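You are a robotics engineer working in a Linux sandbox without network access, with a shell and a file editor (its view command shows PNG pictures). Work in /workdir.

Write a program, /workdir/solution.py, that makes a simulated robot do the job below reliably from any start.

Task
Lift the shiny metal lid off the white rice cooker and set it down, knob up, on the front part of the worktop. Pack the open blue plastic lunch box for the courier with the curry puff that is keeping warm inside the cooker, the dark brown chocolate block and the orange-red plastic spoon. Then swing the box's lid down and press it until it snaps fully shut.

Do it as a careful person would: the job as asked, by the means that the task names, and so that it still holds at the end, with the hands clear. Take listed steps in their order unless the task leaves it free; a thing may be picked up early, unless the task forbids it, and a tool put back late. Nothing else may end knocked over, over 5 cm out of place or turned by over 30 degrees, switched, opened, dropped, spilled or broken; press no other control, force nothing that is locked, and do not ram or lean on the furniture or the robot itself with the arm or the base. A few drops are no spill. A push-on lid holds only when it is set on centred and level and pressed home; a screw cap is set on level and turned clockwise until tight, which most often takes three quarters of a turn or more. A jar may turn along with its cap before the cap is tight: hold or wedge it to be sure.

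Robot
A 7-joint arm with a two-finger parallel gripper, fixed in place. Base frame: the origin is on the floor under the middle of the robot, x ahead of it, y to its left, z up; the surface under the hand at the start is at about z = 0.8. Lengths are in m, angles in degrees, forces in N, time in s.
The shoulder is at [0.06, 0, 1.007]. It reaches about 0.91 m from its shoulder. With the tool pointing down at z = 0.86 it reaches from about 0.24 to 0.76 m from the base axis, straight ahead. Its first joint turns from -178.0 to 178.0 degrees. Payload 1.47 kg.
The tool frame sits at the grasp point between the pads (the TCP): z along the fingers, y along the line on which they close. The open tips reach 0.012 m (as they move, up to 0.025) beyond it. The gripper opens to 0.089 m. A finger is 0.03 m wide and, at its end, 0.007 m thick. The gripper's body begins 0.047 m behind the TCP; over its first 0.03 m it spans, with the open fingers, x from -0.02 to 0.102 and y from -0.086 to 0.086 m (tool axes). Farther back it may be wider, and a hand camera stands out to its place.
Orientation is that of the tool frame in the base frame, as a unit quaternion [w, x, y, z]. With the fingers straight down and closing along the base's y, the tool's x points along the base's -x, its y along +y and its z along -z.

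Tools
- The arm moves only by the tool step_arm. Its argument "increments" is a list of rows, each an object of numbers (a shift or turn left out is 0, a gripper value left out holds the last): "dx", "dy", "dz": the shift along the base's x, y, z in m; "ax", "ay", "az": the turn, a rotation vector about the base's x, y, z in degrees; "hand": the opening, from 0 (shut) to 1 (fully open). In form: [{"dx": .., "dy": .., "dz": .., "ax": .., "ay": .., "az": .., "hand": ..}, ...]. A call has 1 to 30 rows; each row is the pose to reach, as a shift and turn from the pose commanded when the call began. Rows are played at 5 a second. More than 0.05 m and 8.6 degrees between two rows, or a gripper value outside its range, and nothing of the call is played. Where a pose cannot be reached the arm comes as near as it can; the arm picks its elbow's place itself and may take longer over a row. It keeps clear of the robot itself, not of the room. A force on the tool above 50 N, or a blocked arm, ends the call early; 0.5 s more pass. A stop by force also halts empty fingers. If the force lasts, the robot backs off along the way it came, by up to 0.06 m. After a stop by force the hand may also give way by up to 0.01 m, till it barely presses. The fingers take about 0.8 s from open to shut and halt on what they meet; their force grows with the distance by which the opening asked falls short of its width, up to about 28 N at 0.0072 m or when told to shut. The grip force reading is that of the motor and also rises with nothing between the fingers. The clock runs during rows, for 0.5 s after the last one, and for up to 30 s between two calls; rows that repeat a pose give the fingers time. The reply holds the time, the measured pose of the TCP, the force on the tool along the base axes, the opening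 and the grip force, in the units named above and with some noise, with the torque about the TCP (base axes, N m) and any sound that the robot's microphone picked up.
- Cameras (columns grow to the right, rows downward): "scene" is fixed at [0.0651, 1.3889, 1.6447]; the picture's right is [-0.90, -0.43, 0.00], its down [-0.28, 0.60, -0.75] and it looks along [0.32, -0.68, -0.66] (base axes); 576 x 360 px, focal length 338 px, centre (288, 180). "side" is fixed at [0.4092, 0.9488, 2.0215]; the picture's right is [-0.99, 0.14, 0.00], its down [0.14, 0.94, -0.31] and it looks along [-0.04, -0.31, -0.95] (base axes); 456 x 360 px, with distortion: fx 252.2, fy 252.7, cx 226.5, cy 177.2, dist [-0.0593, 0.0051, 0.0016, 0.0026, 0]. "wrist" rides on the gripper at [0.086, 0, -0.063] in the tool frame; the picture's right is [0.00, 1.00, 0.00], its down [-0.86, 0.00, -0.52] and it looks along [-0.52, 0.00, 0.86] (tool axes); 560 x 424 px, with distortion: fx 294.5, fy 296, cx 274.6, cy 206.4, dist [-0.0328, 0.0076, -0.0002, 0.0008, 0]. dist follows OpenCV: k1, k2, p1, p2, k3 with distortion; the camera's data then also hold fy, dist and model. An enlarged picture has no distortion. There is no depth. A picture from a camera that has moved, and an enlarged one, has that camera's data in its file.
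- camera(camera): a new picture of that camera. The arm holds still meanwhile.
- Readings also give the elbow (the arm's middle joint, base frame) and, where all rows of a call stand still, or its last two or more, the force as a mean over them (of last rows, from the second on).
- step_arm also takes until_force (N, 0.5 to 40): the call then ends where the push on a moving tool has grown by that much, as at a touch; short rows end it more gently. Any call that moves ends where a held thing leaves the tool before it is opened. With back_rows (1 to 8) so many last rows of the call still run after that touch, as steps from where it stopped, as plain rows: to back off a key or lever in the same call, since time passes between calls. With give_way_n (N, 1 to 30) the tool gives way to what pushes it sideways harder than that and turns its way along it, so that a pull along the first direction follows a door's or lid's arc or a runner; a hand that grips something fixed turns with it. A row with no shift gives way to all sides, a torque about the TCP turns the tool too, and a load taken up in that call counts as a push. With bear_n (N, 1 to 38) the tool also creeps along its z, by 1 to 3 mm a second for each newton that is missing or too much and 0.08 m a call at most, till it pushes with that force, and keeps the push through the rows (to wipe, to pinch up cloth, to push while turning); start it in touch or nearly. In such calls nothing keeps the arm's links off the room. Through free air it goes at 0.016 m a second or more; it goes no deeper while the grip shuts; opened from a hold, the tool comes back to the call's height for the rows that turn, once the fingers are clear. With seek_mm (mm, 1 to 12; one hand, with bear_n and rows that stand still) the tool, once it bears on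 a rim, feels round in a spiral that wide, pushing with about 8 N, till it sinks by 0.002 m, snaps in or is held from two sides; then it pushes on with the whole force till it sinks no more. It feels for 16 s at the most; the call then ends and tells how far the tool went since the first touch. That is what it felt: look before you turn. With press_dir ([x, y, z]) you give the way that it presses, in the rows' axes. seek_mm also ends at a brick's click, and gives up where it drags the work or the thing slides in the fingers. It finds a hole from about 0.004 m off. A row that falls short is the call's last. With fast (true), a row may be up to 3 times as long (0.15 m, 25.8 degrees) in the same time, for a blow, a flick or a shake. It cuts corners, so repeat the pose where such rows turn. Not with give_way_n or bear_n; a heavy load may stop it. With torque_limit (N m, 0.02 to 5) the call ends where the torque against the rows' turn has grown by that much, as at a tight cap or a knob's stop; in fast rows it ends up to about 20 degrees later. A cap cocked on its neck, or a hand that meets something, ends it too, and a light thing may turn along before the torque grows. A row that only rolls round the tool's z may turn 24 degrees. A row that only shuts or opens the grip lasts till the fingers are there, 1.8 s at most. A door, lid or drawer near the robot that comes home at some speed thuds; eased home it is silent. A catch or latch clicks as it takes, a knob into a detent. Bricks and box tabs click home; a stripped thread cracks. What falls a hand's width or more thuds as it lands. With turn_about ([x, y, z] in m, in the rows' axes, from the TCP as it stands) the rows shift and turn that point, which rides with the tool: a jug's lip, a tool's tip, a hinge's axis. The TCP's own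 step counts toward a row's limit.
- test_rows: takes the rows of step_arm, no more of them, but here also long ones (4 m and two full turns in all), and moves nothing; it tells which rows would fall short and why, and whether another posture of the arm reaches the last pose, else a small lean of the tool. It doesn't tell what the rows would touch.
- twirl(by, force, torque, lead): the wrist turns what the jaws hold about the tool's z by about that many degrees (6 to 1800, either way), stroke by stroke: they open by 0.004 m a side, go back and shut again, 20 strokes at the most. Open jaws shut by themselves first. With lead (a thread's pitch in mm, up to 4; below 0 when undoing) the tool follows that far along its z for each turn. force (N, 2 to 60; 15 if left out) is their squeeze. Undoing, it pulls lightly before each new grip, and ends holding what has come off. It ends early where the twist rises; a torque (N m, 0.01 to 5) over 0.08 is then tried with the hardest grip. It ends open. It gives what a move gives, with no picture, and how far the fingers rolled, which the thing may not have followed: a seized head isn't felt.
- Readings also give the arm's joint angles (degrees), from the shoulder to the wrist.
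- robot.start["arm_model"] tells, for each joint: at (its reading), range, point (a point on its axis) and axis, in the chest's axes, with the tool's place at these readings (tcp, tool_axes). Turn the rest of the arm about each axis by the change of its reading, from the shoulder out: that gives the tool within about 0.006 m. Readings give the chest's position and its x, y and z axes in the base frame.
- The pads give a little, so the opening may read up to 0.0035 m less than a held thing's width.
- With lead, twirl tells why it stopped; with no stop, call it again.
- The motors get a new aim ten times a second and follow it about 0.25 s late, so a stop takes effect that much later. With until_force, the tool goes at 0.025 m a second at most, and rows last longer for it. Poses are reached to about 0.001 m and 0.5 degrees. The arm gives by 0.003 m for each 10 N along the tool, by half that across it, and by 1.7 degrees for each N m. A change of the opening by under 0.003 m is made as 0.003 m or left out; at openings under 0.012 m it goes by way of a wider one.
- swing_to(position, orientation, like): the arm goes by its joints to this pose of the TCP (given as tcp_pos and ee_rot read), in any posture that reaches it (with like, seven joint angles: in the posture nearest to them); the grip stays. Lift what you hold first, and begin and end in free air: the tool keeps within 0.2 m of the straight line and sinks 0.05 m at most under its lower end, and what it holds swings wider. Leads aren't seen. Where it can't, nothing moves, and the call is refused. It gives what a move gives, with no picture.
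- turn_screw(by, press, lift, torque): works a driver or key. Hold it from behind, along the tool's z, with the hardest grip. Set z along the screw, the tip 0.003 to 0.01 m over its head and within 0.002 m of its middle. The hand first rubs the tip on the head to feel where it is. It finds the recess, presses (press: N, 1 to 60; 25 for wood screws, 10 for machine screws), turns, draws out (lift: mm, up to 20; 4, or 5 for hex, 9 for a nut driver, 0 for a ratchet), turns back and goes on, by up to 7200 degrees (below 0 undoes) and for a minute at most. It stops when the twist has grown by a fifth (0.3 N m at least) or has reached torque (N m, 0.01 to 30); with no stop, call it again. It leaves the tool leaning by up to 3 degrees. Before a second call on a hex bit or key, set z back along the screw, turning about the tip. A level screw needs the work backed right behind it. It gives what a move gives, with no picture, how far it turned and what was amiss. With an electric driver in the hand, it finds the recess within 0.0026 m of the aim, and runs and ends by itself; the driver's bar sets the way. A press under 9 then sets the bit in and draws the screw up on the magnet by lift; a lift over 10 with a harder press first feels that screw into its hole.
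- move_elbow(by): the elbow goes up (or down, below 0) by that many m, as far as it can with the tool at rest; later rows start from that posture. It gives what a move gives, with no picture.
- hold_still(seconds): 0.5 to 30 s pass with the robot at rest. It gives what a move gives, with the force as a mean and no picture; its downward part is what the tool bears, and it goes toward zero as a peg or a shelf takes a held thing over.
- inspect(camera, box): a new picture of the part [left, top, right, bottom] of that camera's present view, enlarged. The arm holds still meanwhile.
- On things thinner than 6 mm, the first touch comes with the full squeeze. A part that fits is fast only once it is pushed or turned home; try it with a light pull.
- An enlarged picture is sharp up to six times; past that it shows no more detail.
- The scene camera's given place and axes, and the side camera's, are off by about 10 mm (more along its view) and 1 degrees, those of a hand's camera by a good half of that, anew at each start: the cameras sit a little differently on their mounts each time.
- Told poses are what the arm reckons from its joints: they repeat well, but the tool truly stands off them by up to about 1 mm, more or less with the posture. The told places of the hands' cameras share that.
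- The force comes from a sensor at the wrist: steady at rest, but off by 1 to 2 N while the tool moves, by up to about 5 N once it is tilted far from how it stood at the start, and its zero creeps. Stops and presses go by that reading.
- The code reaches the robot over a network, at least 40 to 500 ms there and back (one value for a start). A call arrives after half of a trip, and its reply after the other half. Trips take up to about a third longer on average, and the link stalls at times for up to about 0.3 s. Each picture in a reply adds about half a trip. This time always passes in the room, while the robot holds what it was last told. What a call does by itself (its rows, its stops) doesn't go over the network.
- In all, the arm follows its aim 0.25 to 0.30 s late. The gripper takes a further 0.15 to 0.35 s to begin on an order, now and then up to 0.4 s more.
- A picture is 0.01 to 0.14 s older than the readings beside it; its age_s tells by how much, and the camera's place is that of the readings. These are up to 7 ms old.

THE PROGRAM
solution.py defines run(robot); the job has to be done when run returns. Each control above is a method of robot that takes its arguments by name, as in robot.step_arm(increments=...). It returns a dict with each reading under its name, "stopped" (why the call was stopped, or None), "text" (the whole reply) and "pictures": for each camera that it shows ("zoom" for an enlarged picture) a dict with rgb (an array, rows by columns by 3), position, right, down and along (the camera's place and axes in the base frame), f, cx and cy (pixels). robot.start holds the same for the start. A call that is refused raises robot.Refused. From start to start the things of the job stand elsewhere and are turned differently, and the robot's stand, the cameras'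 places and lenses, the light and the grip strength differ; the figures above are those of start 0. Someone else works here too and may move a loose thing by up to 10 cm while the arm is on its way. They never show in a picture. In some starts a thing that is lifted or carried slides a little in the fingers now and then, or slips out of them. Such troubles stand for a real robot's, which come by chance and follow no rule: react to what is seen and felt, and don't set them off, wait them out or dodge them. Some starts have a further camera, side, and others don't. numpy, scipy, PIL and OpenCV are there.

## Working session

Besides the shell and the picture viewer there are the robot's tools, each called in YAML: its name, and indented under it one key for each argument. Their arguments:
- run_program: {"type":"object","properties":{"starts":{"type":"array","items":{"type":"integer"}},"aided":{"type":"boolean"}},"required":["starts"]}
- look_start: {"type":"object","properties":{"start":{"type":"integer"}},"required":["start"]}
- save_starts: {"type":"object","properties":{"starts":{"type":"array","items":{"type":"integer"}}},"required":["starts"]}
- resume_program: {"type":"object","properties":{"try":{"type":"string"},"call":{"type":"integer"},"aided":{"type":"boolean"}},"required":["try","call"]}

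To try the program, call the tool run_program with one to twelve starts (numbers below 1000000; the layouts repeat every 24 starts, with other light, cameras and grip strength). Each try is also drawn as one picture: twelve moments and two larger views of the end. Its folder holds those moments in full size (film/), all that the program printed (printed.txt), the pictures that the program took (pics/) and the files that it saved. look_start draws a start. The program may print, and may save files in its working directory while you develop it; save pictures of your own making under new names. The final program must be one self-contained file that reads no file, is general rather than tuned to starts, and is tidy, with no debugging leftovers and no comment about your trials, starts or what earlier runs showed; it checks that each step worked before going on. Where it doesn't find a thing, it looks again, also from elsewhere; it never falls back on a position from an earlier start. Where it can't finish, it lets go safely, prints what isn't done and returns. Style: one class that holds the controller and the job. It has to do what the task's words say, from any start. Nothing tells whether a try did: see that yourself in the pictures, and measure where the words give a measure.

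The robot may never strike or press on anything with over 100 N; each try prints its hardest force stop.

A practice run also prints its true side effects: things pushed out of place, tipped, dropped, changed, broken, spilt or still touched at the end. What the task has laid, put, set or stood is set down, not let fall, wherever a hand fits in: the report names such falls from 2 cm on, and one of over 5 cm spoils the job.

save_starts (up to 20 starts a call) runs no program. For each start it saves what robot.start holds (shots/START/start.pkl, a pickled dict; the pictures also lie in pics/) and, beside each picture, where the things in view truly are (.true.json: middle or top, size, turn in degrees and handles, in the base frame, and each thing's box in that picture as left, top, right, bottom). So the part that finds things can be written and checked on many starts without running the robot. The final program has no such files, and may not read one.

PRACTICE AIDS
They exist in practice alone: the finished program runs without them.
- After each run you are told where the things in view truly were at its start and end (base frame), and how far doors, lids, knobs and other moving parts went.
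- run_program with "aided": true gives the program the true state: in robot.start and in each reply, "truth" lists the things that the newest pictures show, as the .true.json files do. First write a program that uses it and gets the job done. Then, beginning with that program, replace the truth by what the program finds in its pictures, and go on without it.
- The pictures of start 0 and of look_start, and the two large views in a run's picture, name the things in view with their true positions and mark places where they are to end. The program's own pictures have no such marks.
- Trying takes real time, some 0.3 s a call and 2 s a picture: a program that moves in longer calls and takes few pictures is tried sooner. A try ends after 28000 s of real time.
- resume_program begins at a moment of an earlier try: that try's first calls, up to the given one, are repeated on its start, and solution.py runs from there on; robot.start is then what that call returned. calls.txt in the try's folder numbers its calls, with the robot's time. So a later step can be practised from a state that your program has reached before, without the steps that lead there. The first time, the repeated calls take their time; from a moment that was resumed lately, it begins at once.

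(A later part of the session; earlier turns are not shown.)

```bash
        raise RuntimeError("cannot find the cooker")

    def survey(self):
        """Calibrate the hand's camera, find the things of the job and map the worktop."""
        self.grip(FULL_OPENING)
        self.shift(UP * excess(SURVEY_HEIGHT - 0.05, self.pos[2]))
        self.pictures += self.look_around(azimuth(self.pos - self.shoulder), SURVEY_HEIGHT + 0.04, [(0, 24)])
        bearing = self.middle_bearing(self.pictures) + next(self.survey_turns)
        self.pictures += self.look_around(bearing, SURVEY_HEIGHT, [(0, 24), (75, 55), (0, 55), (-75, 55)])
        views = self.calibrate(self.pictures)
        self.inward, self.edge = front_edge(views)
        for name in ("chocolate", "spoon"):
            match = best_of([self.match_item(view, name) for view in views])
            if is_plain(match):
                self.things[name] = posed(match.at, match.yaw)
        self.find_cooker(views)
        self.last_places["curry puff"] = flat(self.things["cooker"].at) + UP * POT_FLOOR
E
python3 - <<'E'
import re
def sub(path,pairs):
    s=open(path).read()
    for a,b in pairs:
        assert a in s,(path,a)
        s=s.replace(a,b)
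    open(path,'w').write(s)
sub('/workdir/src/a_geo.py',[
("EDGE_FLOOR = 0.3\n",""),
("from types import","from itertools import cycle\nfrom types import"),
("TRAVEL_HEIGHT, REACH = TABLE + 0.25, 0.91","TRAVEL_HEIGHT, SURVEY_HEIGHT, REACH = TABLE + 0.25, TABLE + 0.52, 0.91"),
("FLAP_DEPTH, FLAP_OPEN = 0.031, 105 * DEG","FLAP_DEPTH, FLAP_OPEN, FLAP_AJAR = 0.031, 105 * DEG, 5 * DEG"),
('''def posed(at, yaw=0.0, tilt=0.0):
    """A thing's place (the middle of its underside), yaw and tilt. The box's tilt is that of its lid."""
    return SimpleNamespace(at=at, yaw=yaw, tilt=tilt)''','''def posed(at, yaw=0.0, tilt=0.0, roll=0.0):
    """A thing's place (the middle of its underside) and turn. The box's tilt is that of its lid."""
    return SimpleNamespace(at=at, yaw=yaw, tilt=tilt, roll=roll)'''),
('''def own_axes(thing):
''','''def own_axes(thing):
    """A thing's axes, but for its roll, which closing fingers undo."""
'''),
("    axes = own_axes(thing)\n","    axes = own_axes(thing) @ turn([thing.roll, 0, 0])\n"),
('''    middle = thing.at + heading(thing.yaw) * np.asarray(along)[..., None] + UP * style.height
    rise = style.gap + lowest_tip(rot, width) - style.height
    return middle + rot[..., 2] * (rise / rot[..., 2, 2])[..., None], rot''','''    middle = heading(thing.yaw) * np.asarray(along)[..., None] + UP * style.height
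    rise = style.gap + lowest_tip(rot, width) - style.height
    lean = own_axes(thing) @ spin(-thing.yaw)
    return thing.at + apply(lean, middle + rot[..., 2] * (rise / rot[..., 2, 2])[..., None]), lean @ rot'''),
('''    own_axes = spin(-(azimuth(rot[:, 0]) if name == "lid" else thing.yaw)) @ rot
    foot = (thing.at - pos) @ rot
    return SimpleNamespace(name=name, width=width, rot=own_axes, foot=foot,
                           points=foot + footprint(name) @ own_axes)''','''    axes = (spin(azimuth(rot[:, 0])) if name == "lid" else own_axes(thing)).T @ rot
    foot = (thing.at - pos) @ rot
    return SimpleNamespace(name=name, width=width, rot=axes, foot=foot, points=foot + footprint(name) @ axes)'''),
])
sub('/workdir/src/c_arm.py',[
('''        self.things = {}
        self.load = None
        self.flap = FLAP_OPEN
''','''        self.things, self.last_places, self.load = {}, {}, None
        self.mount, self.tint = [np.zeros(3), np.zeros(3)], None
        self.inward = self.edge = self.room = self.headroom = None
        self.survey_turns = cycle(np.array([0, 25, -20, 50]) * DEG)
'''),
('''        self.camera_place =''','''        self.pictures = [make_view(camera, (self.pos, self.rot))]
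        self.camera_place ='''),
("flap_axes(self.flap)","flap_axes(thing.tilt)"),
("np.r_[self.flap, np.linspace(self.flap, 12 * DEG, 14)]","np.r_[box.tilt, np.linspace(box.tilt, 12 * DEG, 14)]"),
("place = SimpleNamespace(at=out_of(box, [x, y, BOX_FLOOR]), yaw=box.yaw + yaw)","place = posed(out_of(box, [x, y, BOX_FLOOR]), box.yaw + yaw)"),
('''        return SimpleNamespace(pose=(pos[best], rot[best]), cost=cost.min(),
                               place=SimpleNamespace(at=spots[best], yaw=0.0))''','''        return SimpleNamespace(pose=(pos[best], rot[best]), cost=cost.min(), place=posed(spots[best]))'''),
('''            cost += shortfall(BOX_RIM + 0.012, lowest) + 40 * (lowest - TABLE)
''','''            over_edge = excess(0.03, self.depth(pos + apply(rots, self.load.foot)))
            cost += shortfall(BOX_RIM + 0.012, lowest) + 40 * (lowest - TABLE) + 150 * over_edge
'''),
])
sub('/workdir/src/e_job.py',[
('''        return name in self.things and np.all(np.abs(into(self.things["box"], self.things[name].at)[:2]) < BOX_INNER)''',
'''        """Whether an item lies wholly inside the box and low enough for the lid."""
        if name not in self.things:
            return False
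        points = into(self.things["box"], np.vstack(solids(name, self.things[name])))
        return prism_distance(points, BOX_HALF - 0.002, 0, BOX_RIM + 0.015).max() < 0'''),
('''        end = pos - UP * (0.004 if name == "spoon" else 0)
''','''        propped = self.things[name].at[2] > BOX_FLOOR + 0.004
        end = pos - UP * (0 if name != "spoon" else 0.01 if propped else 0.004)
'''),
('''            self.shift(UP * 0.052, 0.01)
            if self.pos[2] > POT_RIM + LID_HEIGHT:
                self.shift(UP * 0.015 - self.inward * 0.16, 0.025)
''','''            self.shift(UP * 0.03, 0.01)
            if self.pos[2] > POT_RIM + LID_HEIGHT:
                self.shift(-self.inward * 0.05, 0.02)
'''),
('''                self.go((pos - rot[:, 2] * 0.056, rot), pace=0.015)
''','''                if not self.follow([(pos - rot[:, 2] * 0.056, rot)], 0.005, until_force=6):
                    raise RuntimeError(f"the hand met something over the {name}")
'''),
('''        if not self.load:
            self.find("lid")
            self.pick("lid")
''','''        if not self.load:
            if "lid" not in self.things:
                self.find("lid")
            self.pick("lid")
'''),
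('''        self.set_down(plan.pose, plan.place)
        self.find("lid")
''','''        self.set_down(plan.pose, plan.place)
        self.find("lid")
        if norm(self.things["lid"].at - plan.place.at) > 0.04:
            raise RuntimeError("the lid is not where it was put")
'''),
('''            plan, box = self.plan_packing(name), self.things["box"]
            self.withdraw()
            self.travel(plan.pose[0] + UP * CARRY_HEIGHT, plan.pose[1])
            self.check_load()
            if not self.spot("box"):
                self.find("box")
            elif not has_moved(box, self.things["box"], 0.01, 6 * DEG):
                at = out_of(self.things["box"], into(box, plan.place.at))
                place = SimpleNamespace(at=at, yaw=plan.place.yaw + self.things["box"].yaw - box.yaw)
                self.set_down(carried(plan.pose, box, self.things["box"]), place)
                return
        raise RuntimeError("could not line up on the box")
''','''            if self.things["box"].tilt < FLAP_OPEN:
                raise RuntimeError("the box's lid has come down")
            plan = self.plan_packing(name)
            self.withdraw()
            self.check_load()
            self.travel(plan.pose[0] + UP * CARRY_HEIGHT, plan.pose[1])
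            self.check_load()
            if confirmed or self.box_is_in_place():
                return self.set_down(plan.pose, plan.place)
            confirmed = self.confirm_box()
        raise RuntimeError("could not line up on the box")

    def confirm_box(self):
        """Find the box anew and move what is packed along with it. True if it stands where it stood."""
        before, packed = self.things["box"], list(filter(self.is_packed, SIZES))
        self.find("box")
        box = self.things["box"]
        for name in packed:
            item = self.things[name]
            self.things[name] = posed(out_of(box, into(before, item.at)), item.yaw + box.yaw - before.yaw)
        return box.tilt == before.tilt and not has_moved(before, box, 0.01, 6 * DEG)
'''),
('''            self.pick(name)
        for _ in range(4):
''','''            self.pick(name)
        confirmed = False
        for _ in range(4):
'''),
('''        self.find("box")
        for name in SIZES:
            if not self.spot(name, again=True):
                self.things.pop(name, None)
''','''        self.find("box")
        for name in SIZES:
            if not self.spot(name, self.things["box"].view) and name in self.things:
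                self.last_places[name] = self.things.pop(name).at
'''),
('''        plan, box = self.plan_swing(), self.things["box"]
        self.grip(0)
        self.travel(plan.way[0] + UP * 0.07, plan.rot)
        if self.spot("box") and has_moved(box, self.things["box"], 0.008, 5 * DEG):
            raise RuntimeError("the box has moved")
''','''        plan = self.plan_swing()
        self.grip(0)
        self.travel(plan.way[0] + UP * 0.07, plan.rot)
        if not self.box_is_in_place():
            if not self.confirm_box():
                raise RuntimeError("the box has moved")
            self.grip(0)
            self.travel(plan.way[0] + UP * 0.07, plan.rot)
'''),
('''        self.flap = 0.0
        self.find("box")
''','''        self.things["box"].tilt = FLAP_AJAR
        self.find("box")
        if self.things["box"].tilt > FLAP_AJAR:
            raise RuntimeError("the box's lid is still up")
'''),
("        if self.flap > 20 * DEG:","        if self.things[\"box\"].tilt > FLAP_AJAR:"),
('''            self.load = None
        if not self.load and self.reply["grasp_force"]''','''            over_pot = norm(flat(self.pos - self.things["cooker"].at)) < POT_RADIUS
            floor = TABLE if not over_pot else LID_SEAT if self.load.name == "lid" else POT_FLOOR
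            self.last_places[self.load.name], self.load = flat(self.pos) + UP * floor, None
        if not self.load and self.reply["grasp_force"]'''),
])
E
cat > src/y_dev.py <<'E'


import pickle, time, traceback
class Dev(LunchPacker):
    def __init__(self, robot):
        self.shots = []; self.log = open('log.txt', 'w'); self.t0 = time.process_time(); self.costs = []; self.tag = 'survey'
        super().__init__(robot)
        self.keep('start', robot.start)
    def say(self, *a):
        print(*a, file=self.log, flush=True)
    def recover(self):
        self.say('RECOVER', traceback.format_exc().strip().split('\n')[-1][:150]); super().recover()
    def note(self, reply):
        super().note(reply)
        extra = [l for l in reply['text'].split('\n') if l.startswith('heard')]
        self.say(f"  t{reply['clock']:.0f}", reply['tcp_pos'], 'F', reply['force'], 'w', reply['grip_width'], reply['grasp_force'], [int(j) for j in reply['joint angles']], (reply['stopped'] or '').replace('the force on the tool changed by as much as was asked', 'touch').split('; the commanded')[0], *extra)
    def keep(self, tag, r):
        pic = dict(r['pictures']['wrist']); pic['rgb'] = cv2.imencode('.png', pic['rgb'])[1]
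        things = {k: (t.at, t.yaw, t.tilt, t.roll) for k, t in self.things.items()}
        self.shots.append(dict(tag=tag, cam='wrist', pic=pic, truth=r.get('truth'), pos=self.pos, rot=self.rot, width=self.reply['grip_width'], load=self.load and vars(self.load), things=things, clock=self.reply['clock']))
        self.say('PIC', len(self.shots) - 1, tag)
    def take_picture(self):
        r = self.robot.camera(camera='wrist'); self.keep(self.tag, r)
        return make_view(r['pictures']['wrist'], (self.pos, self.rot))
    def look_around(self, *a):
        self.tag = 'survey'; return super().look_around(*a)
    def spot(self, name, view=None):
        self.tag = 'spot ' + name; old = self.things.get(name); t0 = time.process_time()
        ok = super().spot(name, view); t = self.things.get(name)
        if ok: self.say('SEEN', name, np.round(t.at, 4), round(t.yaw / DEG), round(t.tilt / DEG), f'score {t.score:.2f} shown {t.shown:.2f}', old and ('MOVED' if has_moved(old, t, 0.012, 12 * DEG) else '') + f' d {norm(t.at - old.at) * 1000:.0f}', f'{time.process_time() - t0:.1f}s')
        else: self.say('UNSEEN', name)
        return ok
    def box_is_in_place(self):
        self.tag = 'check box'; ok = super().box_is_in_place(); self.say('BOX', 'ok' if ok else 'MOVED'); return ok
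    def survey(self):
        super().survey()
        self.say('SURVEY', np.round(self.mount[0] * 1000, 1), np.round(self.mount[1] / DEG, 2), self.tint, round(azimuth(self.inward) / DEG), self.edge, {k: (np.round(t.at, 3).tolist(), round(t.yaw / DEG)) for k, t in self.things.items()})
        pickle.dump((self.room, self.headroom, self.inward, self.edge), open('maps.pkl', 'wb'))
    def travel(self, pos, rot):
        t = time.process_time(); super().travel(pos, rot); self.say(f'TRAVEL {time.process_time() - t:.1f}s', self.load and self.load.name)
    def run(self):
        try: super().run()
        finally:
            pickle.dump(self.shots, open('shots.pkl', 'wb'))
            print(' '.join(self.costs), f"cpu {time.process_time() - self.t0:.0f} t {self.reply['clock']:.0f}")

def _wrap(name):
    def f(self, *a):
        t = time.process_time(); p = getattr(LunchPacker, name)(self, *a)
        rot = p.rot if hasattr(p, 'rot') else p.pose[1]; pos = p.way[0] if hasattr(p, 'way') else p.pose[0]
        s = self.polar(pos, rot, self.posture(pos, rot).joints[6])
        a = [x for x in a if isinstance(x, str)]
        self.say('PLAN', name, *a, f'cost {p.cost:.1f}', np.round(pos, 3), 'r %.2f' % s[0], 'yaw,lean', np.round(s[2:] / DEG), f'{time.process_time() - t:.1f}s')
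        if name != 'plan_lid_spot' or self.load: self.costs.append(f"{name[5:7]}{(a[0][:2] if a else '')}={p.cost:.0f}")
        return p
    return f
for _n in ('plan_grasp', 'plan_knob_grasp', 'plan_packing', 'plan_lid_spot', 'plan_swing'):
    setattr(Dev, _n, _wrap(_n))

def run(robot):
    Dev(robot).run()
E
cat > vlib.py <<'E'
import data,cv2,numpy as np,sys,pickle,time
from mont import mont
exec(''.join(open(f'src/{n}.py').read() for n in('a_geo','b_vision','c_arm','d_look','e_job')))
def bare():
    l=LunchPacker.__new__(LunchPacker); l.shoulder=np.array([0.06,0,1.007]); l.things={}; l.reply={'grip_width':0.089}; l.load=None
    l.mount=[np.zeros(3),np.zeros(3)]; return l
def views(d):
    S=[s for s in data.load(d) if s['cam']=='wrist']
    vs=[make_view(s['pic'],(s['pos'],s['rot'])) for s in S]
    for v,s in zip(vs,S): v.s=s
    sv=[v for v in vs if v.s['tag'] in('survey','start')]
    if not sv: return None,[]
    l=bare(); l.sv=l.calibrate(sv); l.inward,l.edge=front_edge(l.sv); out=[]
    for v in vs:
        l.reply={'grip_width':v.s['width']}; out.append(l.develop(v))
    c=[true_thing(s,'lid') for s in S if true_thing(s,'lid')] or [posed(s['things']['cooker'][0]) for s in S if 'cooker' in s['things']][-1:]
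    l.things['cooker']=c[0]
    return l,out
def bgr(v): return v.rgb.clip(0,255).astype(np.uint8)[...,::-1].copy()
def true_thing(s,name):
    t=data.tr(s,name)
    if not t: return None
    th=posed(vec(*t.get('centre',t.get('top'))[:2],TABLE if name=='box' else t['foot_top_z'][0]),t['yaw']*DEG,0.0); th.ttilt=t.get('tilt',0)
    if name=='box':
        fl=data.tr(s,'lunch box lid'); th.tilt=fl['now']*DEG if fl else FLAP_OPEN
    return th
def draw(M,v,parts,col):
    m=silhouette(v,parts); M[m&~grown(m,-1)]=col
E
cat > t_items.py <<'E'
from vlib import *
import multiprocessing as mp
def work(d):
    l,V=views(d); rows=[]
    if not V: return []
    tb=[true_thing(v.s,'box') for v in V if true_thing(v.s,'box')][0]; w=data.worktop([v.s for v in V])
    inw=heading((w['yaw']-180)*DEG)
    line=f"{d[5:]} box {norm(l.things['box'].at-tb.at)*1000:.1f} {wrap(l.things['box'].yaw-tb.yaw)/DEG:.1f} edge {wrap(azimuth(l.inward)-azimuth(inw))/DEG:.0f} {l.depth(np.array(w['top']))*1000-180:.0f} inplace "
    box0=l.things['box']
    for i,v in enumerate(V):
        tag=v.s['tag']; l.things['box']=box0
        if tag=='spot box' and (v.s['load'] or v.s['width']<0.01):
            l.look=lambda:v; line+=str(int(l.box_is_in_place()))
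            n=0
            for a in range(6):
                l.things['box']=posed(box0.at+heading(a*1.05)*0.025,box0.yaw,box0.tilt); n+=l.box_is_in_place()
            line+=f'({n}) '; continue
        if v.s['load']: continue
        shut=(true_thing(v.s,'box') or box0).tilt<1
        names=['chocolate','spoon'] if tag in('survey','start') else ['box','chocolate','spoon','curry puff'][:1 if shut else 4] if tag=='spot box' else [tag[5:]] if tag[5:] in list(SIZES)+['lid'] else []
        for n in names:
            t0=time.process_time()
            m=l.match_box(v) if n=='box' else l.match_lid(v) if n=='lid' else l.match_item(v,n)
            if n=='spoon' and tag=='spot spoon' and is_plain(m): l.things[n]=m
            t=true_thing(v.s,n); dt=time.process_time()-t0
            vis=np.mean(sample(v,~v.hidden,np.vstack(solids(n,t))[None])) if t and n!='lid' else 0
            if m: m=SimpleNamespace(**{k:x for k,x in vars(m).items() if k not in('view','pixels')})
            rows.append(dict(d=d,i=i,tag=tag,n=n,m=m,t=t,vis=vis,dt=dt,w=v.s['width']))
    print(line,flush=True)
    return rows
if __name__=='__main__':
    R=sum(mp.Pool(2).map(work,data.runs(*sys.argv[1:])),[]); pickle.dump(R,open('items.pkl','wb'))
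E
cat > t_items2.py <<'E'
from vlib import *
R=pickle.load(open('items.pkl','rb'))
for r in R:
    m,t=r['m'],r['t']
    r['e']=norm(flat(m.at-t.at))*1000 if m and t else 999
    per=2 if r['n']=='chocolate' or r['n']=='curry puff' else 1
    r['a']=(abs(wrap(per*(m.yaw-t.yaw)))/per/DEG if r['n']!='lid' else 0) if m and t else 999
for n in('lid','box','chocolate','spoon','curry puff'):
    for tag in('survey','spot '+n,'spot box')[:2 if n=='box' else 3]:
        G=[r for r in R if r['n']==n and r['tag'].replace('start','survey')==tag]
        if not G: continue
        ok=[r for r in G if r['e']<8 and r['a']<15 and is_plain(r['m'])]
        print(f"== {n} {tag}: {len(ok)}/{len(G)} dt {np.mean([r['dt'] for r in G]):.2f}",*([ 'err',np.percentile([r['e'] for r in ok],[50,90,100]).round(1),'ang',np.percentile([r['a'] for r in ok],[50,90,100]).round(1),'score',np.percentile([r['m'].score for r in ok],[0,5,50]).round(2)] if ok else []))
        for r in G:
            m=r['m']
            if r in ok and not (n=='spoon' and m.tilt): continue
            if is_plain(m) or (r['vis']>0.8 and tag!='survey'):
                print('   ',r['d'][5:],r['i'],f"vis {r['vis']:.1f} tt {r['t'] and r['t'].ttilt}",m and f"score {m.score:.2f} shown {m.shown:.1f} err {r['e']:.0f} ang {r['a']:.0f} tilt {m.tilt/DEG:.0f} z {m.at[2]:.3f}")
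print([round(r['t'].tilt/DEG) for r in R if r['n']=='box' and r['t'] and r['t'].tilt<1])
E
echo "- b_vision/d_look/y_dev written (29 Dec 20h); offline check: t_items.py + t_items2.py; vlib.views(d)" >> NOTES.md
time python3 t_items.py; python3 t_items2.py
```

```text
014_start3 box 1.1 -0.5 edge -1 -10 inplace 1(3) 1(4) 1(3) 1(3) 
013_start0 box 0.4 -0.2 edge 0 -5 inplace 1(2) 1(5) 1(2) 1(2) 1(2) 1(2) 1(2) 
014_start7 box 0.9 0.2 edge 0 -5 inplace 1(3) 1(4) 1(5) 1(2) 
014_start1 box 1.1 -0.3 edge 0 -10 inplace 1(2) 1(2) 1(3) 1(1) 
014_start9 box 1.4 0.4 edge 0 -5 inplace 1(3) 1(2) 1(3) 1(1) 
014_start15 box 6.7 -0.5 edge -1 -6 inplace 1(3) 1(3) 1(3) 1(2) 
015_start50 box 1.0 -0.3 edge 0 -5 inplace 1(4) 1(4) 1(1) 
014_start21 box 0.9 -0.1 edge 0 -5 inplace 1(3) 1(4) 1(3) 1(2) 
015_start58 box 1.7 -0.1 edge 0 -5 inplace 
015_start52 box 0.9 0.2 edge 0 -5 inplace 1(3) 1(4) 1(5) 1(2) 
015_start59 box 2.8 -0.2 edge 0 -5 inplace 1(3) 1(3) 1(3) 1(2) 
015_start53 box 0.3 -0.4 edge 0 -5 inplace 1(4) 1(4) 1(3) 1(2) 
015_start60 box 0.4 -0.4 edge 0 -5 inplace 1(3) 1(2) 1(4) 1(1) 
015_start54 box 2.8 0.2 edge 0 -5 inplace 1(2) 1(3) 1(4) 1(1) 
015_start62 box 1.8 0.3 edge 0 -10 inplace 1(3) 1(2) 1(3) 1(2) 
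015_start56 box 1.0 -0.2 edge 0 -5 inplace 1(3) 1(2) 1(2) 1(1) 
015_start66 box 1.8 -0.5 edge 0 -5 inplace 1(3) 1(2) 1(4) 1(1) 
020_start52 box 0.9 0.2 edge 0 -5 inplace 1(3) 1(2) 1(5) 1(2) 
015_start68 box 1.9 0.3 edge 0 -5 inplace 1(3) 1(3) 1(3) 1(3) 
020_start50 box 1.1 -0.5 edge 0 -5 inplace 1(4) 1(4) 1(5) 1(1) 
020_start53 box 0.4 -0.4 edge 0 -5 inplace 1(4) 1(4) 1(3) 1(3) 1(2) 
020_start59 box 1.2 -0.1 edge 0 -5 inplace 
020_start56 box 1.1 -0.4 edge 0 -5 inplace 1(3) 1(4) 1(3) 1(1) 
020_start61 box 2.0 -0.2 edge 0 -5 inplace 1(4) 1(2) 1(3) 1(2) 
020_start58 box 2.3 0.0 edge 0 -5 inplace 1(4) 1(3) 1(4) 1(2) 
020_start67 box 0.6 0.2 edge 0 -5 inplace 1(4) 1(3) 1(4) 1(2) 
020_start64 box 0.9 -0.4 edge 0 -5 inplace 1(3) 1(3) 1(2) 1(2) 
020_start70 box 0.7 -0.5 edge 0 -5 inplace 1(2) 1(4) 1(3) 1(3) 
020_start65 box 1.9 -0.1 edge -1 -11 inplace 1(3) 1(3) 1(3) 1(2) 
020_start71 box 0.7 1.6 edge 0 -5 inplace 1(4) 1(3) 1(3) 1(1) 
== lid spot lid: 119/139 dt 0.10 err [1.  2.2 4.2] ang [0. 0. 0.] score [0.88 0.93 1.03]
== box spot box: 54/54 dt 0.11 err [0.9 1.9 4.5] ang [0.4 0.7 1.1] score [0.96 0.97 0.98]
== chocolate survey: 104/134 dt 0.04 err [1.4 3.1 7.5] ang [0.3 0.8 2. ] score [0.82 0.86 0.89]
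    014_start15 0 vis 1.0 tt 0 score 0.87 shown 1.0 err 8 ang 0 tilt 0 z 0.800
    014_start15 1 vis 1.0 tt 0 score 0.85 shown 1.0 err 9 ang 1 tilt 0 z 0.800
    014_start15 3 vis 1.0 tt 0 score 0.83 shown 1.0 err 9 ang 0 tilt 0 z 0.800
== chocolate spot chocolate: 60/61 dt 0.05 err [1.2 2.7 3.3] ang [0.3 0.5 0.8] score [0.89 0.93 0.94]
    014_start9 13 vis 1.0 tt 0 score 0.94 shown 1.0 err 10 ang 0 tilt 0 z 0.800
== chocolate spot box: 27/27 dt 0.04 err [0.9 1.9 3.9] ang [0.3 0.5 0.8] score [0.93 0.93 0.94]
== spoon survey: 95/134 dt 0.05 err [1.9 3.6 7.2] ang [0.4 1.  3.2] score [0.87 0.89 0.93]
    014_start15 1 vis 1.0 tt 0 score 0.91 shown 1.0 err 8 ang 1 tilt 0 z 0.800
    014_start15 3 vis 1.0 tt 0 score 0.91 shown 1.0 err 8 ang 1 tilt 0 z 0.800
== spoon spot spoon: 84/85 dt 0.07 err [1.1 1.7 7.2] ang [0.2 0.7 1. ] score [0.87 0.93 0.97]
    020_start53 18 vis 1.0 tt 40 score 0.92 shown 1.0 err 2 ang 0 tilt -5 z 0.843
    020_start53 19 vis 1.0 tt 40 score 0.93 shown 1.0 err 2 ang 0 tilt -9 z 0.844
    020_start53 20 vis 1.0 tt 40 score 0.93 shown 1.0 err 2 ang 0 tilt -8 z 0.843
    020_start64 25 vis 1.0 tt 180 score 0.86 shown 0.9 err 8 ang 0 tilt 0 z 0.800
== spoon spot box: 27/27 dt 0.06 err [1.  1.7 4. ] ang [0.2 0.6 0.7] score [0.93 0.93 0.96]
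== curry puff spot curry puff: 108/108 dt 0.13 err [1.8 3.4 6.8] ang [0.4 1.  8.7] score [0.82 0.83 0.89]
== curry puff spot box: 25/27 dt 0.06 err [2.5 5.2 5.7] ang [ 0.8  8.8 12.6] score [0.78 0.81 0.85]
    015_start56 21 vis 1.0 tt 0 score 0.69 shown 1.0 err 10 ang 25 tilt 0 z 0.804
    020_start56 21 vis 1.0 tt 0 score 0.64 shown 1.0 err 15 ang 53 tilt 0 z 0.804
[3, 3, 3, 3, 3, 3, 3, 3, 3, 3, 3, 3, 3, 3, 3, 3, 3, 3, 3, 3, 3, 3, 3, 3, 3, 3, 3]
real	0m49.186s
user	1m32.751s
sys	0m1.714s
```

```bash
cd /workdir && cat build.sh && wc -l src/* && cat src/a_geo*
```

```text
#!/bin/bash
# usage: build.sh truth|dev|final
cd /workdir/src
case $1 in
truth) cat a_geo.py c_arm.py e_job.py x_truth.py > ../solution.py;;
dev) cat a_geo.py b_vision.py c_arm.py d_look.py e_job.py y_dev.py > ../solution.py;;
final) cat a_geo.py b_vision.py c_arm.py d_look.py e_job.py z_run.py > ../solution.py;;
esac
python3 -m py_compile ../solution.py
  355 src/a_geo.py
  280 src/b_vision.py
  361 src/c_arm.py
  197 src/d_look.py
  241 src/e_job.py
  101 src/x_truth.py
   61 src/y_dev.py
    4 src/z_run.py
 1600 total
"""Take the lid off the rice cooker, pack the lunch box and snap it shut."""
from functools import cache
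from itertools import cycle
from types import SimpleNamespace

import cv2
import numpy as np
from scipy import ndimage
from scipy.optimize import differential_evolution, least_squares
from scipy.signal import fftconvolve
from scipy.spatial.transform import Rotation

# Sizes are in metres, angles in radians unless they go through DEG.
DEG = np.pi / 180
UP = np.array([0.0, 0.0, 1.0])
TABLE = 0.8
FULL_OPENING, SMALLEST_GRIP_STEP = 0.089, 0.0031
TRAVEL_HEIGHT, SURVEY_HEIGHT, REACH = TABLE + 0.25, TABLE + 0.52, 0.91

POT_RADIUS, POT_FLOOR, POT_RIM = 0.09, TABLE + 0.042, TABLE + 0.16
COOKER_RADIUS, LEVER_REACH, LEVER_TOP = 0.125, 0.145, TABLE + 0.09
LID_RADIUS, LID_RIM, LID_HEIGHT, LID_SEAT = 0.101, 0.008, 0.056, TABLE + 0.154
KNOB_RADIUS, KNOB_GRIP_HEIGHT = 0.0185, 0.057

BOX_HALF, BOX_INNER = np.array([0.105, 0.069]), np.array([0.091, 0.055])
BOX_FLOOR, BOX_RIM = TABLE + 0.004, TABLE + 0.043
HINGE = np.array([0.0, 0.071, TABLE + 0.044])
FLAP_DEPTH, FLAP_OPEN, FLAP_AJAR = 0.031, 105 * DEG, 5 * DEG

SIZES = {"curry puff": np.array([0.076, 0.042, 0.022]),
         "chocolate": np.array([0.045, 0.032, 0.02]),
         "spoon": np.array([0.13, 0.039, 0.007])}
HANDLE_WIDTH, BOWL_LENGTH = 0.01, 0.06

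# How each thing is gripped: spare opening, height of the fingertips and of the grip over its
# foot, limits of the hand's skew, pitch and roll, and least/best/most shift along it.
GRASPS = {
    "lid": SimpleNamespace(spare=0.034, gap=0.028, height=0.048),
    "curry puff": SimpleNamespace(spare=0.016, gap=0.002, height=0.009, skew=15 * DEG, pitch=30 * DEG,
                                  roll=16 * DEG, along=(-0.012, 0.0, 0.012)),
    "chocolate": SimpleNamespace(spare=0.022, gap=0.003, height=0.009, skew=8 * DEG, pitch=30 * DEG,
                                 roll=12 * DEG, along=(-0.006, 0.0, 0.006)),
    "spoon": SimpleNamespace(spare=0.018, gap=0.0, height=0.002, skew=10 * DEG, pitch=25 * DEG,
                             roll=4.5 * DEG, along=(-0.045, -0.012, -0.008))}
HOVER, CARRY_HEIGHT, RELEASE_SPARE = 0.11, 0.057, 0.01

# A grasp that costs more than this has no room for the fingers.
NO_ROOM = 70

# Where the items go in the box's frame; the lane along the hinge is kept for the spoon.
SLOTS = {"curry puff": [(0.038, -0.018), (-0.038, -0.018)],
         "chocolate": [(0.05, -0.02), (-0.05, -0.02)],
         "spoon": [(0.0, 0.028)]}
SPOON_LANE = 0.006

# The lid's middle is aimed this far behind the worktop's front edge.
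LID_DEPTH = 0.18

CELL = 0.005
GRID = np.stack(np.meshgrid(np.arange(-0.2, 1.0, CELL), np.arange(-0.9, 1.0, CELL), TABLE,
                            indexing="ij"), axis=-1)[:, :, 0]


# ---------------------------------------------------------------- geometry

def norm(v):
    return np.linalg.norm(v, axis=-1)


def unit(v):
    return v / np.maximum(norm(v), 1e-9)[..., None]


def dot(a, b):
    return np.sum(a * b, axis=-1)


def vec(x, y, z):
    return np.stack(np.broadcast_arrays(x, y, z), axis=-1).astype(float)


def heading(angle):
    return vec(np.cos(angle), np.sin(angle), 0)


def azimuth(v):
    return np.arctan2(v[..., 1], v[..., 0])


def flat(v):
    return v * [1, 1, 0]


def wrap(angle):
    return (angle + np.pi) % (2 * np.pi) - np.pi


def turn(rotation_vector):
    v = np.asarray(rotation_vector, float)
    return Rotation.from_rotvec(v.reshape(-1, 3)).as_matrix().reshape(v.shape + (3,))


def spin(angle):
    return turn(vec(0, 0, angle))


def apply(rotation, v):
    return np.einsum("...ij,...j->...i", rotation, v)


def attitude(yaw, pitch=0.0, roll=0.0):
    """Tool axes, fingers down, camera toward yaw. Pitch lifts the camera, roll one finger."""
    return (spin(yaw) @ turn(vec(roll, 0, 0)) @ turn(vec(0, -np.asarray(pitch), 0))
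            @ np.diag([1.0, -1.0, -1.0]))


def lean_and_yaw(rotation):
    """Split tool axes into a lean from upright (a rotation vector) and a yaw."""
    axis = np.cross(-UP, rotation[:, 2])
    lean = unit(axis) * np.arctan2(norm(axis), -rotation[2, 2])
    return lean, azimuth(turn(-lean) @ rotation[:, 0])


def corner_angle(a, b, opposite):
    """The angle between two sides of a triangle."""
    return np.arccos(np.clip((a ** 2 + b ** 2 - opposite ** 2) / (2 * a * b), -1, 1))


def excess(value, limit):
    return np.maximum(value - limit, 0)


def prism_distance(points, half, bottom, top, radius=0.0):
    """Signed distance to an upright prism on a rounded rectangle around the origin."""
    q = np.abs(points[..., :2]) - half + radius
    side = norm(np.maximum(q, 0)) + np.minimum(q.max(axis=-1), 0) - radius
    height = np.maximum(bottom - points[..., 2], points[..., 2] - top)
    return (np.hypot(np.maximum(side, 0), np.maximum(height, 0))
            + np.minimum(np.maximum(side, height), 0))


def cylinder_distance(points, radius, bottom, top):
    return prism_distance(points, radius, bottom, top, radius)


def posed(at, yaw=0.0, tilt=0.0, roll=0.0):
    """A thing's place (the middle of its underside) and turn. The box's tilt is that of its lid."""
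    return SimpleNamespace(at=at, yaw=yaw, tilt=tilt, roll=roll)


def own_axes(thing):
    """A thing's axes, but for its roll, which closing fingers undo."""
    return spin(thing.yaw) @ turn([0, -thing.tilt, 0])


def into(thing, points):
    """Base-frame points in the frame of a thing that has a place and a yaw."""
    return (points - flat(thing.at)) @ spin(thing.yaw)


def out_of(thing, points):
    return np.asarray(points) @ spin(thing.yaw).T + flat(thing.at)


def flap_axes(angle):
    """Axes of the box's lid in the box's frame; they are the box's own when it is shut."""
    return turn(vec(-angle, 0, 0))


def ring(radius, z, count=48):
    return heading(np.arange(count) * 2 * np.pi / count) * radius + UP * z


def rounded_rectangle(half, radius, z):
    angles = (np.arange(4)[:, None] + np.linspace(0, 1, 6)).ravel() * np.pi / 2
    signs = np.repeat([[1, 1], [-1, 1], [-1, -1], [1, -1]], 6, axis=0)
    centres = signs * (np.asarray(half) - radius)
    return vec(centres[:, 0], centres[:, 1], z) + heading(angles) * radius


def block(*ranges):
    return np.stack(np.meshgrid(*ranges), axis=-1).reshape(-1, 3)


@cache
def shape(name):
    """The convex parts of a thing in its own frame; the box's lid is given shut, from its hinge."""
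    if name == "box":
        tray = [rounded_rectangle(BOX_HALF - inset, 0.022, z) for inset, z in ((0.013, TABLE), (0.001, BOX_RIM))]
        flap = [rounded_rectangle(BOX_HALF - inset, 0.022, z) for inset, z in ((0.002, 0), (0.002, 0.012), (0.0065, 0.028))]
        return [np.vstack(tray), np.vstack(flap) - flat(HINGE)]
    length, width, height = SIZES[name]
    if name == "spoon":
        bowl = ring(1, 0.005, 20) * [BOWL_LENGTH / 2, width / 2, 1] + [(length - BOWL_LENGTH) / 2, 0, 0]
        return [bowl, block((-length / 2, 0.01), (-HANDLE_WIDTH / 2, HANDLE_WIDTH / 2), (0, 0.003))]
    if name == "chocolate":
        foot = rounded_rectangle((length / 2, width / 2), 0.003, 0)
    else:
        arc = heading(np.linspace(0, np.pi, 13)) * [length / 2, width - 0.004, 0] - [0, width / 2 - 0.004, 0]
        foot = np.vstack([arc, block((-0.035, 0.035), -width / 2, 0)])
    return [np.vstack([foot + UP * 0.002, foot + UP * (height - 0.002)])]


def solids(name, thing):
    """The convex parts of a thing in the base frame."""
    if name == "box":
        tray, flap = shape(name)
        return [out_of(thing, tray), out_of(thing, flap @ flap_axes(thing.tilt).T + HINGE)]
    axes = own_axes(thing) @ turn([thing.roll, 0, 0])
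    return [part @ axes.T + thing.at for part in shape(name)]


def finger_parts(opening):
    """Generous convex parts that hold the fingers and their links, in tool axes."""
    y, tip = opening / 2, tip_reach(opening)
    pad = np.vstack([block((-0.017, 0.017), (y - 0.001, y + 0.009), tip + 0.001),
                     block((-0.017, 0.017), (y - 0.001, y + 0.017), tip - 0.042)])
    link = np.vstack([block((-0.016, 0.016), (y, y + 0.024), tip - 0.038),
                      block((-0.018, 0.018), (0.0, 0.045 + y / 2), -0.07)])
    return [part * [1, side, 1] for part in (pad, link) for side in (1, -1)]


def tip_reach(opening):
    """How far the fingertips stand beyond the TCP at this opening."""
    return np.sqrt(0.055 ** 2 - (opening / 2 - 0.009) ** 2) - 0.03


def hand_points(opening):
    """Points on the edges of the fingers, knuckles, body and camera, in tool axes."""
    y, tip = opening / 2, tip_reach(opening)
    swing = np.arcsin((y - 0.009) / 0.055) + 27 * DEG
    knuckle = (0.007, 0.035 + 0.056 * np.sin(swing), 0.056 * np.cos(swing) - 0.091)
    both_sides = [
        [(0.016, y, tip - 0.04), (0.016, y, tip), (0.0, y, tip)],
        [(0.016, y + 0.007, tip - 0.04), (0.016, y + 0.007, tip)],
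        [(0.009, y + 0.0135, tip - 0.009), (0.009, y + 0.0135, tip - 0.038),
         (0.009, y + 0.02, tip - 0.046), knuckle],
        [(0.029, 0.0, -0.047), (0.029, 0.03, -0.047), (0.038, 0.01, -0.15), (0.04, 0.02, -0.26)],
        [(0.018, 0.052, -0.047), (0.018, 0.047, -0.15), (0.02, 0.04, -0.26)]]
    one_side = [
        [(0.036, 0.005, -0.122), (0.0745, 0.013, -0.077), (0.0975, 0.013, -0.065),
         (0.1095, 0.013, -0.085), (0.0875, 0.013, -0.098)],
        [(-0.034, 0.018, -0.083), (-0.056, 0.018, -0.083), (-0.056, 0.018, -0.12)]]
    points = []
    for line in both_sides + one_side:
        mirrors = [(sx, sy, 1) for sx in ((1, -1) if line in both_sides else (1,)) for sy in (1, -1)]
        for a, b in zip(np.array(line), np.array(line[1:])):
            run = np.linspace(a, b, int(norm(b - a) / (0.016 if b[2] > -0.2 else 0.04)) + 2)
            points += [run * mirror for mirror in mirrors]
    return np.unique(np.round(np.vstack(points), 4), axis=0)


def outline(opening, load):
    """Points on the hand and on what it holds, in tool axes."""
    return np.vstack([hand_points(opening)] + ([load.points] if load else []))


def lowest_tip(rotation, opening):
    """How far the lowest fingertip corner lies below the TCP."""
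    down = -rotation[..., 2, :]
    return (0.016 * np.abs(down[..., 0]) + (opening / 2 + 0.007) * np.abs(down[..., 1])
            + tip_reach(opening) * down[..., 2])


def footprint(name):
    """Points around the foot of a thing, in its own frame."""
    if name == "lid":
        return ring(LID_RADIUS, 0, 40)
    half = SIZES[name][:2] / 2
    if name == "spoon":
        bowl = ring(1, 0, 12) * [BOWL_LENGTH / 2, half[1], 0] + [half[0] - BOWL_LENGTH / 2, 0, 0]
        handle = [(x, y * HANDLE_WIDTH / 2, 0) for x in np.linspace(-half[0], 0, 5) for y in (-1, 1)]
        return np.vstack([bowl, handle])
    corners = rounded_rectangle(half, 0.006 if name == "chocolate" else 0.015, 0)[::2]
    return np.vstack([corners, ring(1, 0, 4) * np.r_[half, 0]])


def grip_lines(name, thing):
    """The yaws of the hand at which an item can be gripped, each with its width there."""
    length, width = SIZES[name][0], HANDLE_WIDTH if name == "spoon" else SIZES[name][1]
    lines = [(thing.yaw, width), (thing.yaw + np.pi, width)]
    if name == "chocolate":
        lines += [(thing.yaw + np.pi / 2, length), (thing.yaw - np.pi / 2, length)]
    return lines


def grip_pose(name, thing, rot, width, along=0.0):
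    """The tool pose with these axes whose fingers stand on either side of a thing."""
    style = GRASPS[name]
    middle = heading(thing.yaw) * np.asarray(along)[..., None] + UP * style.height
    rise = style.gap + lowest_tip(rot, width) - style.height
    lean = own_axes(thing) @ spin(-thing.yaw)
    return thing.at + apply(lean, middle + rot[..., 2] * (rise / rot[..., 2, 2])[..., None]), lean @ rot


def as_load(name, thing, pose, width):
    """How a thing sits in the hand: the tool's axes in its frame, its foot and outline in the tool's."""
    pos, rot = pose
    axes = (spin(azimuth(rot[:, 0])) if name == "lid" else own_axes(thing)).T @ rot
    foot = (thing.at - pos) @ rot
    return SimpleNamespace(name=name, width=width, rot=axes, foot=foot, points=foot + footprint(name) @ axes)


def carried(pose, before, after):
    """A tool pose that has moved along with a thing."""
    rot = spin(after.yaw - before.yaw)
    return after.at + rot @ (pose[0] - before.at), rot @ pose[1]


def has_moved(before, after, distance, angle):
    return norm(after.at - before.at) > distance or abs(wrap(after.yaw - before.yaw)) > angle


def placed(points, pos, rot):
    """Points given in tool axes, for each of several tool poses."""
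    return pos[..., None, :] + points @ np.swapaxes(rot, -1, -2)


def on_map(values, points):
    """What a map over GRID holds at these points."""
    cells = np.rint((points[..., :2] - GRID[0, 0, :2]) / CELL).astype(int)
    cells = np.clip(cells, 0, np.array(values.shape) - 1)
    return values[cells[..., 0], cells[..., 1]]


def signed_distance(inside):
    """For each cell of a map, how far it lies inside the marked area; negative outside."""
    return (ndimage.distance_transform_edt(inside) - ndimage.distance_transform_edt(~inside)) * CELL


def shortfall(margin, distance):
    """A cost for coming closer than the margin: about one for the first millimetre."""
    missing = excess(margin, distance) * 1000
    return missing + missing ** 2 / 5


def search(cost, bounds, rounds=30):
    """Minimise a cost that takes one array of candidates per bounded variable."""
    found = differential_evolution(lambda x: cost(*x), bounds, maxiter=rounds, popsize=12, tol=0,
                                   seed=0, polish=False, vectorized=True, updating="deferred")
    return found.x, found.fun


def cheapest_profile(cost, heights, first, last):
    """The level at which to pass each station, given a cost for each station and level, and its total."""
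    totals, choices = np.where(np.arange(len(heights)) == first, 0, np.inf), []
    for column in cost:
        climb = np.r_[0, np.cumsum((column[1:] + column[:-1]) / 2 * np.diff(heights) / 0.026)]
        options = totals[:, None] + np.abs(climb - climb[:, None]) + column
        choices.append(options.argmin(axis=0))
        totals = options.min(axis=0)
    levels = [last]
    for choice in choices[::-1]:
        levels.insert(0, choice[levels[0]])
    return np.maximum(levels[:-1], levels[1:]), totals[last]
```

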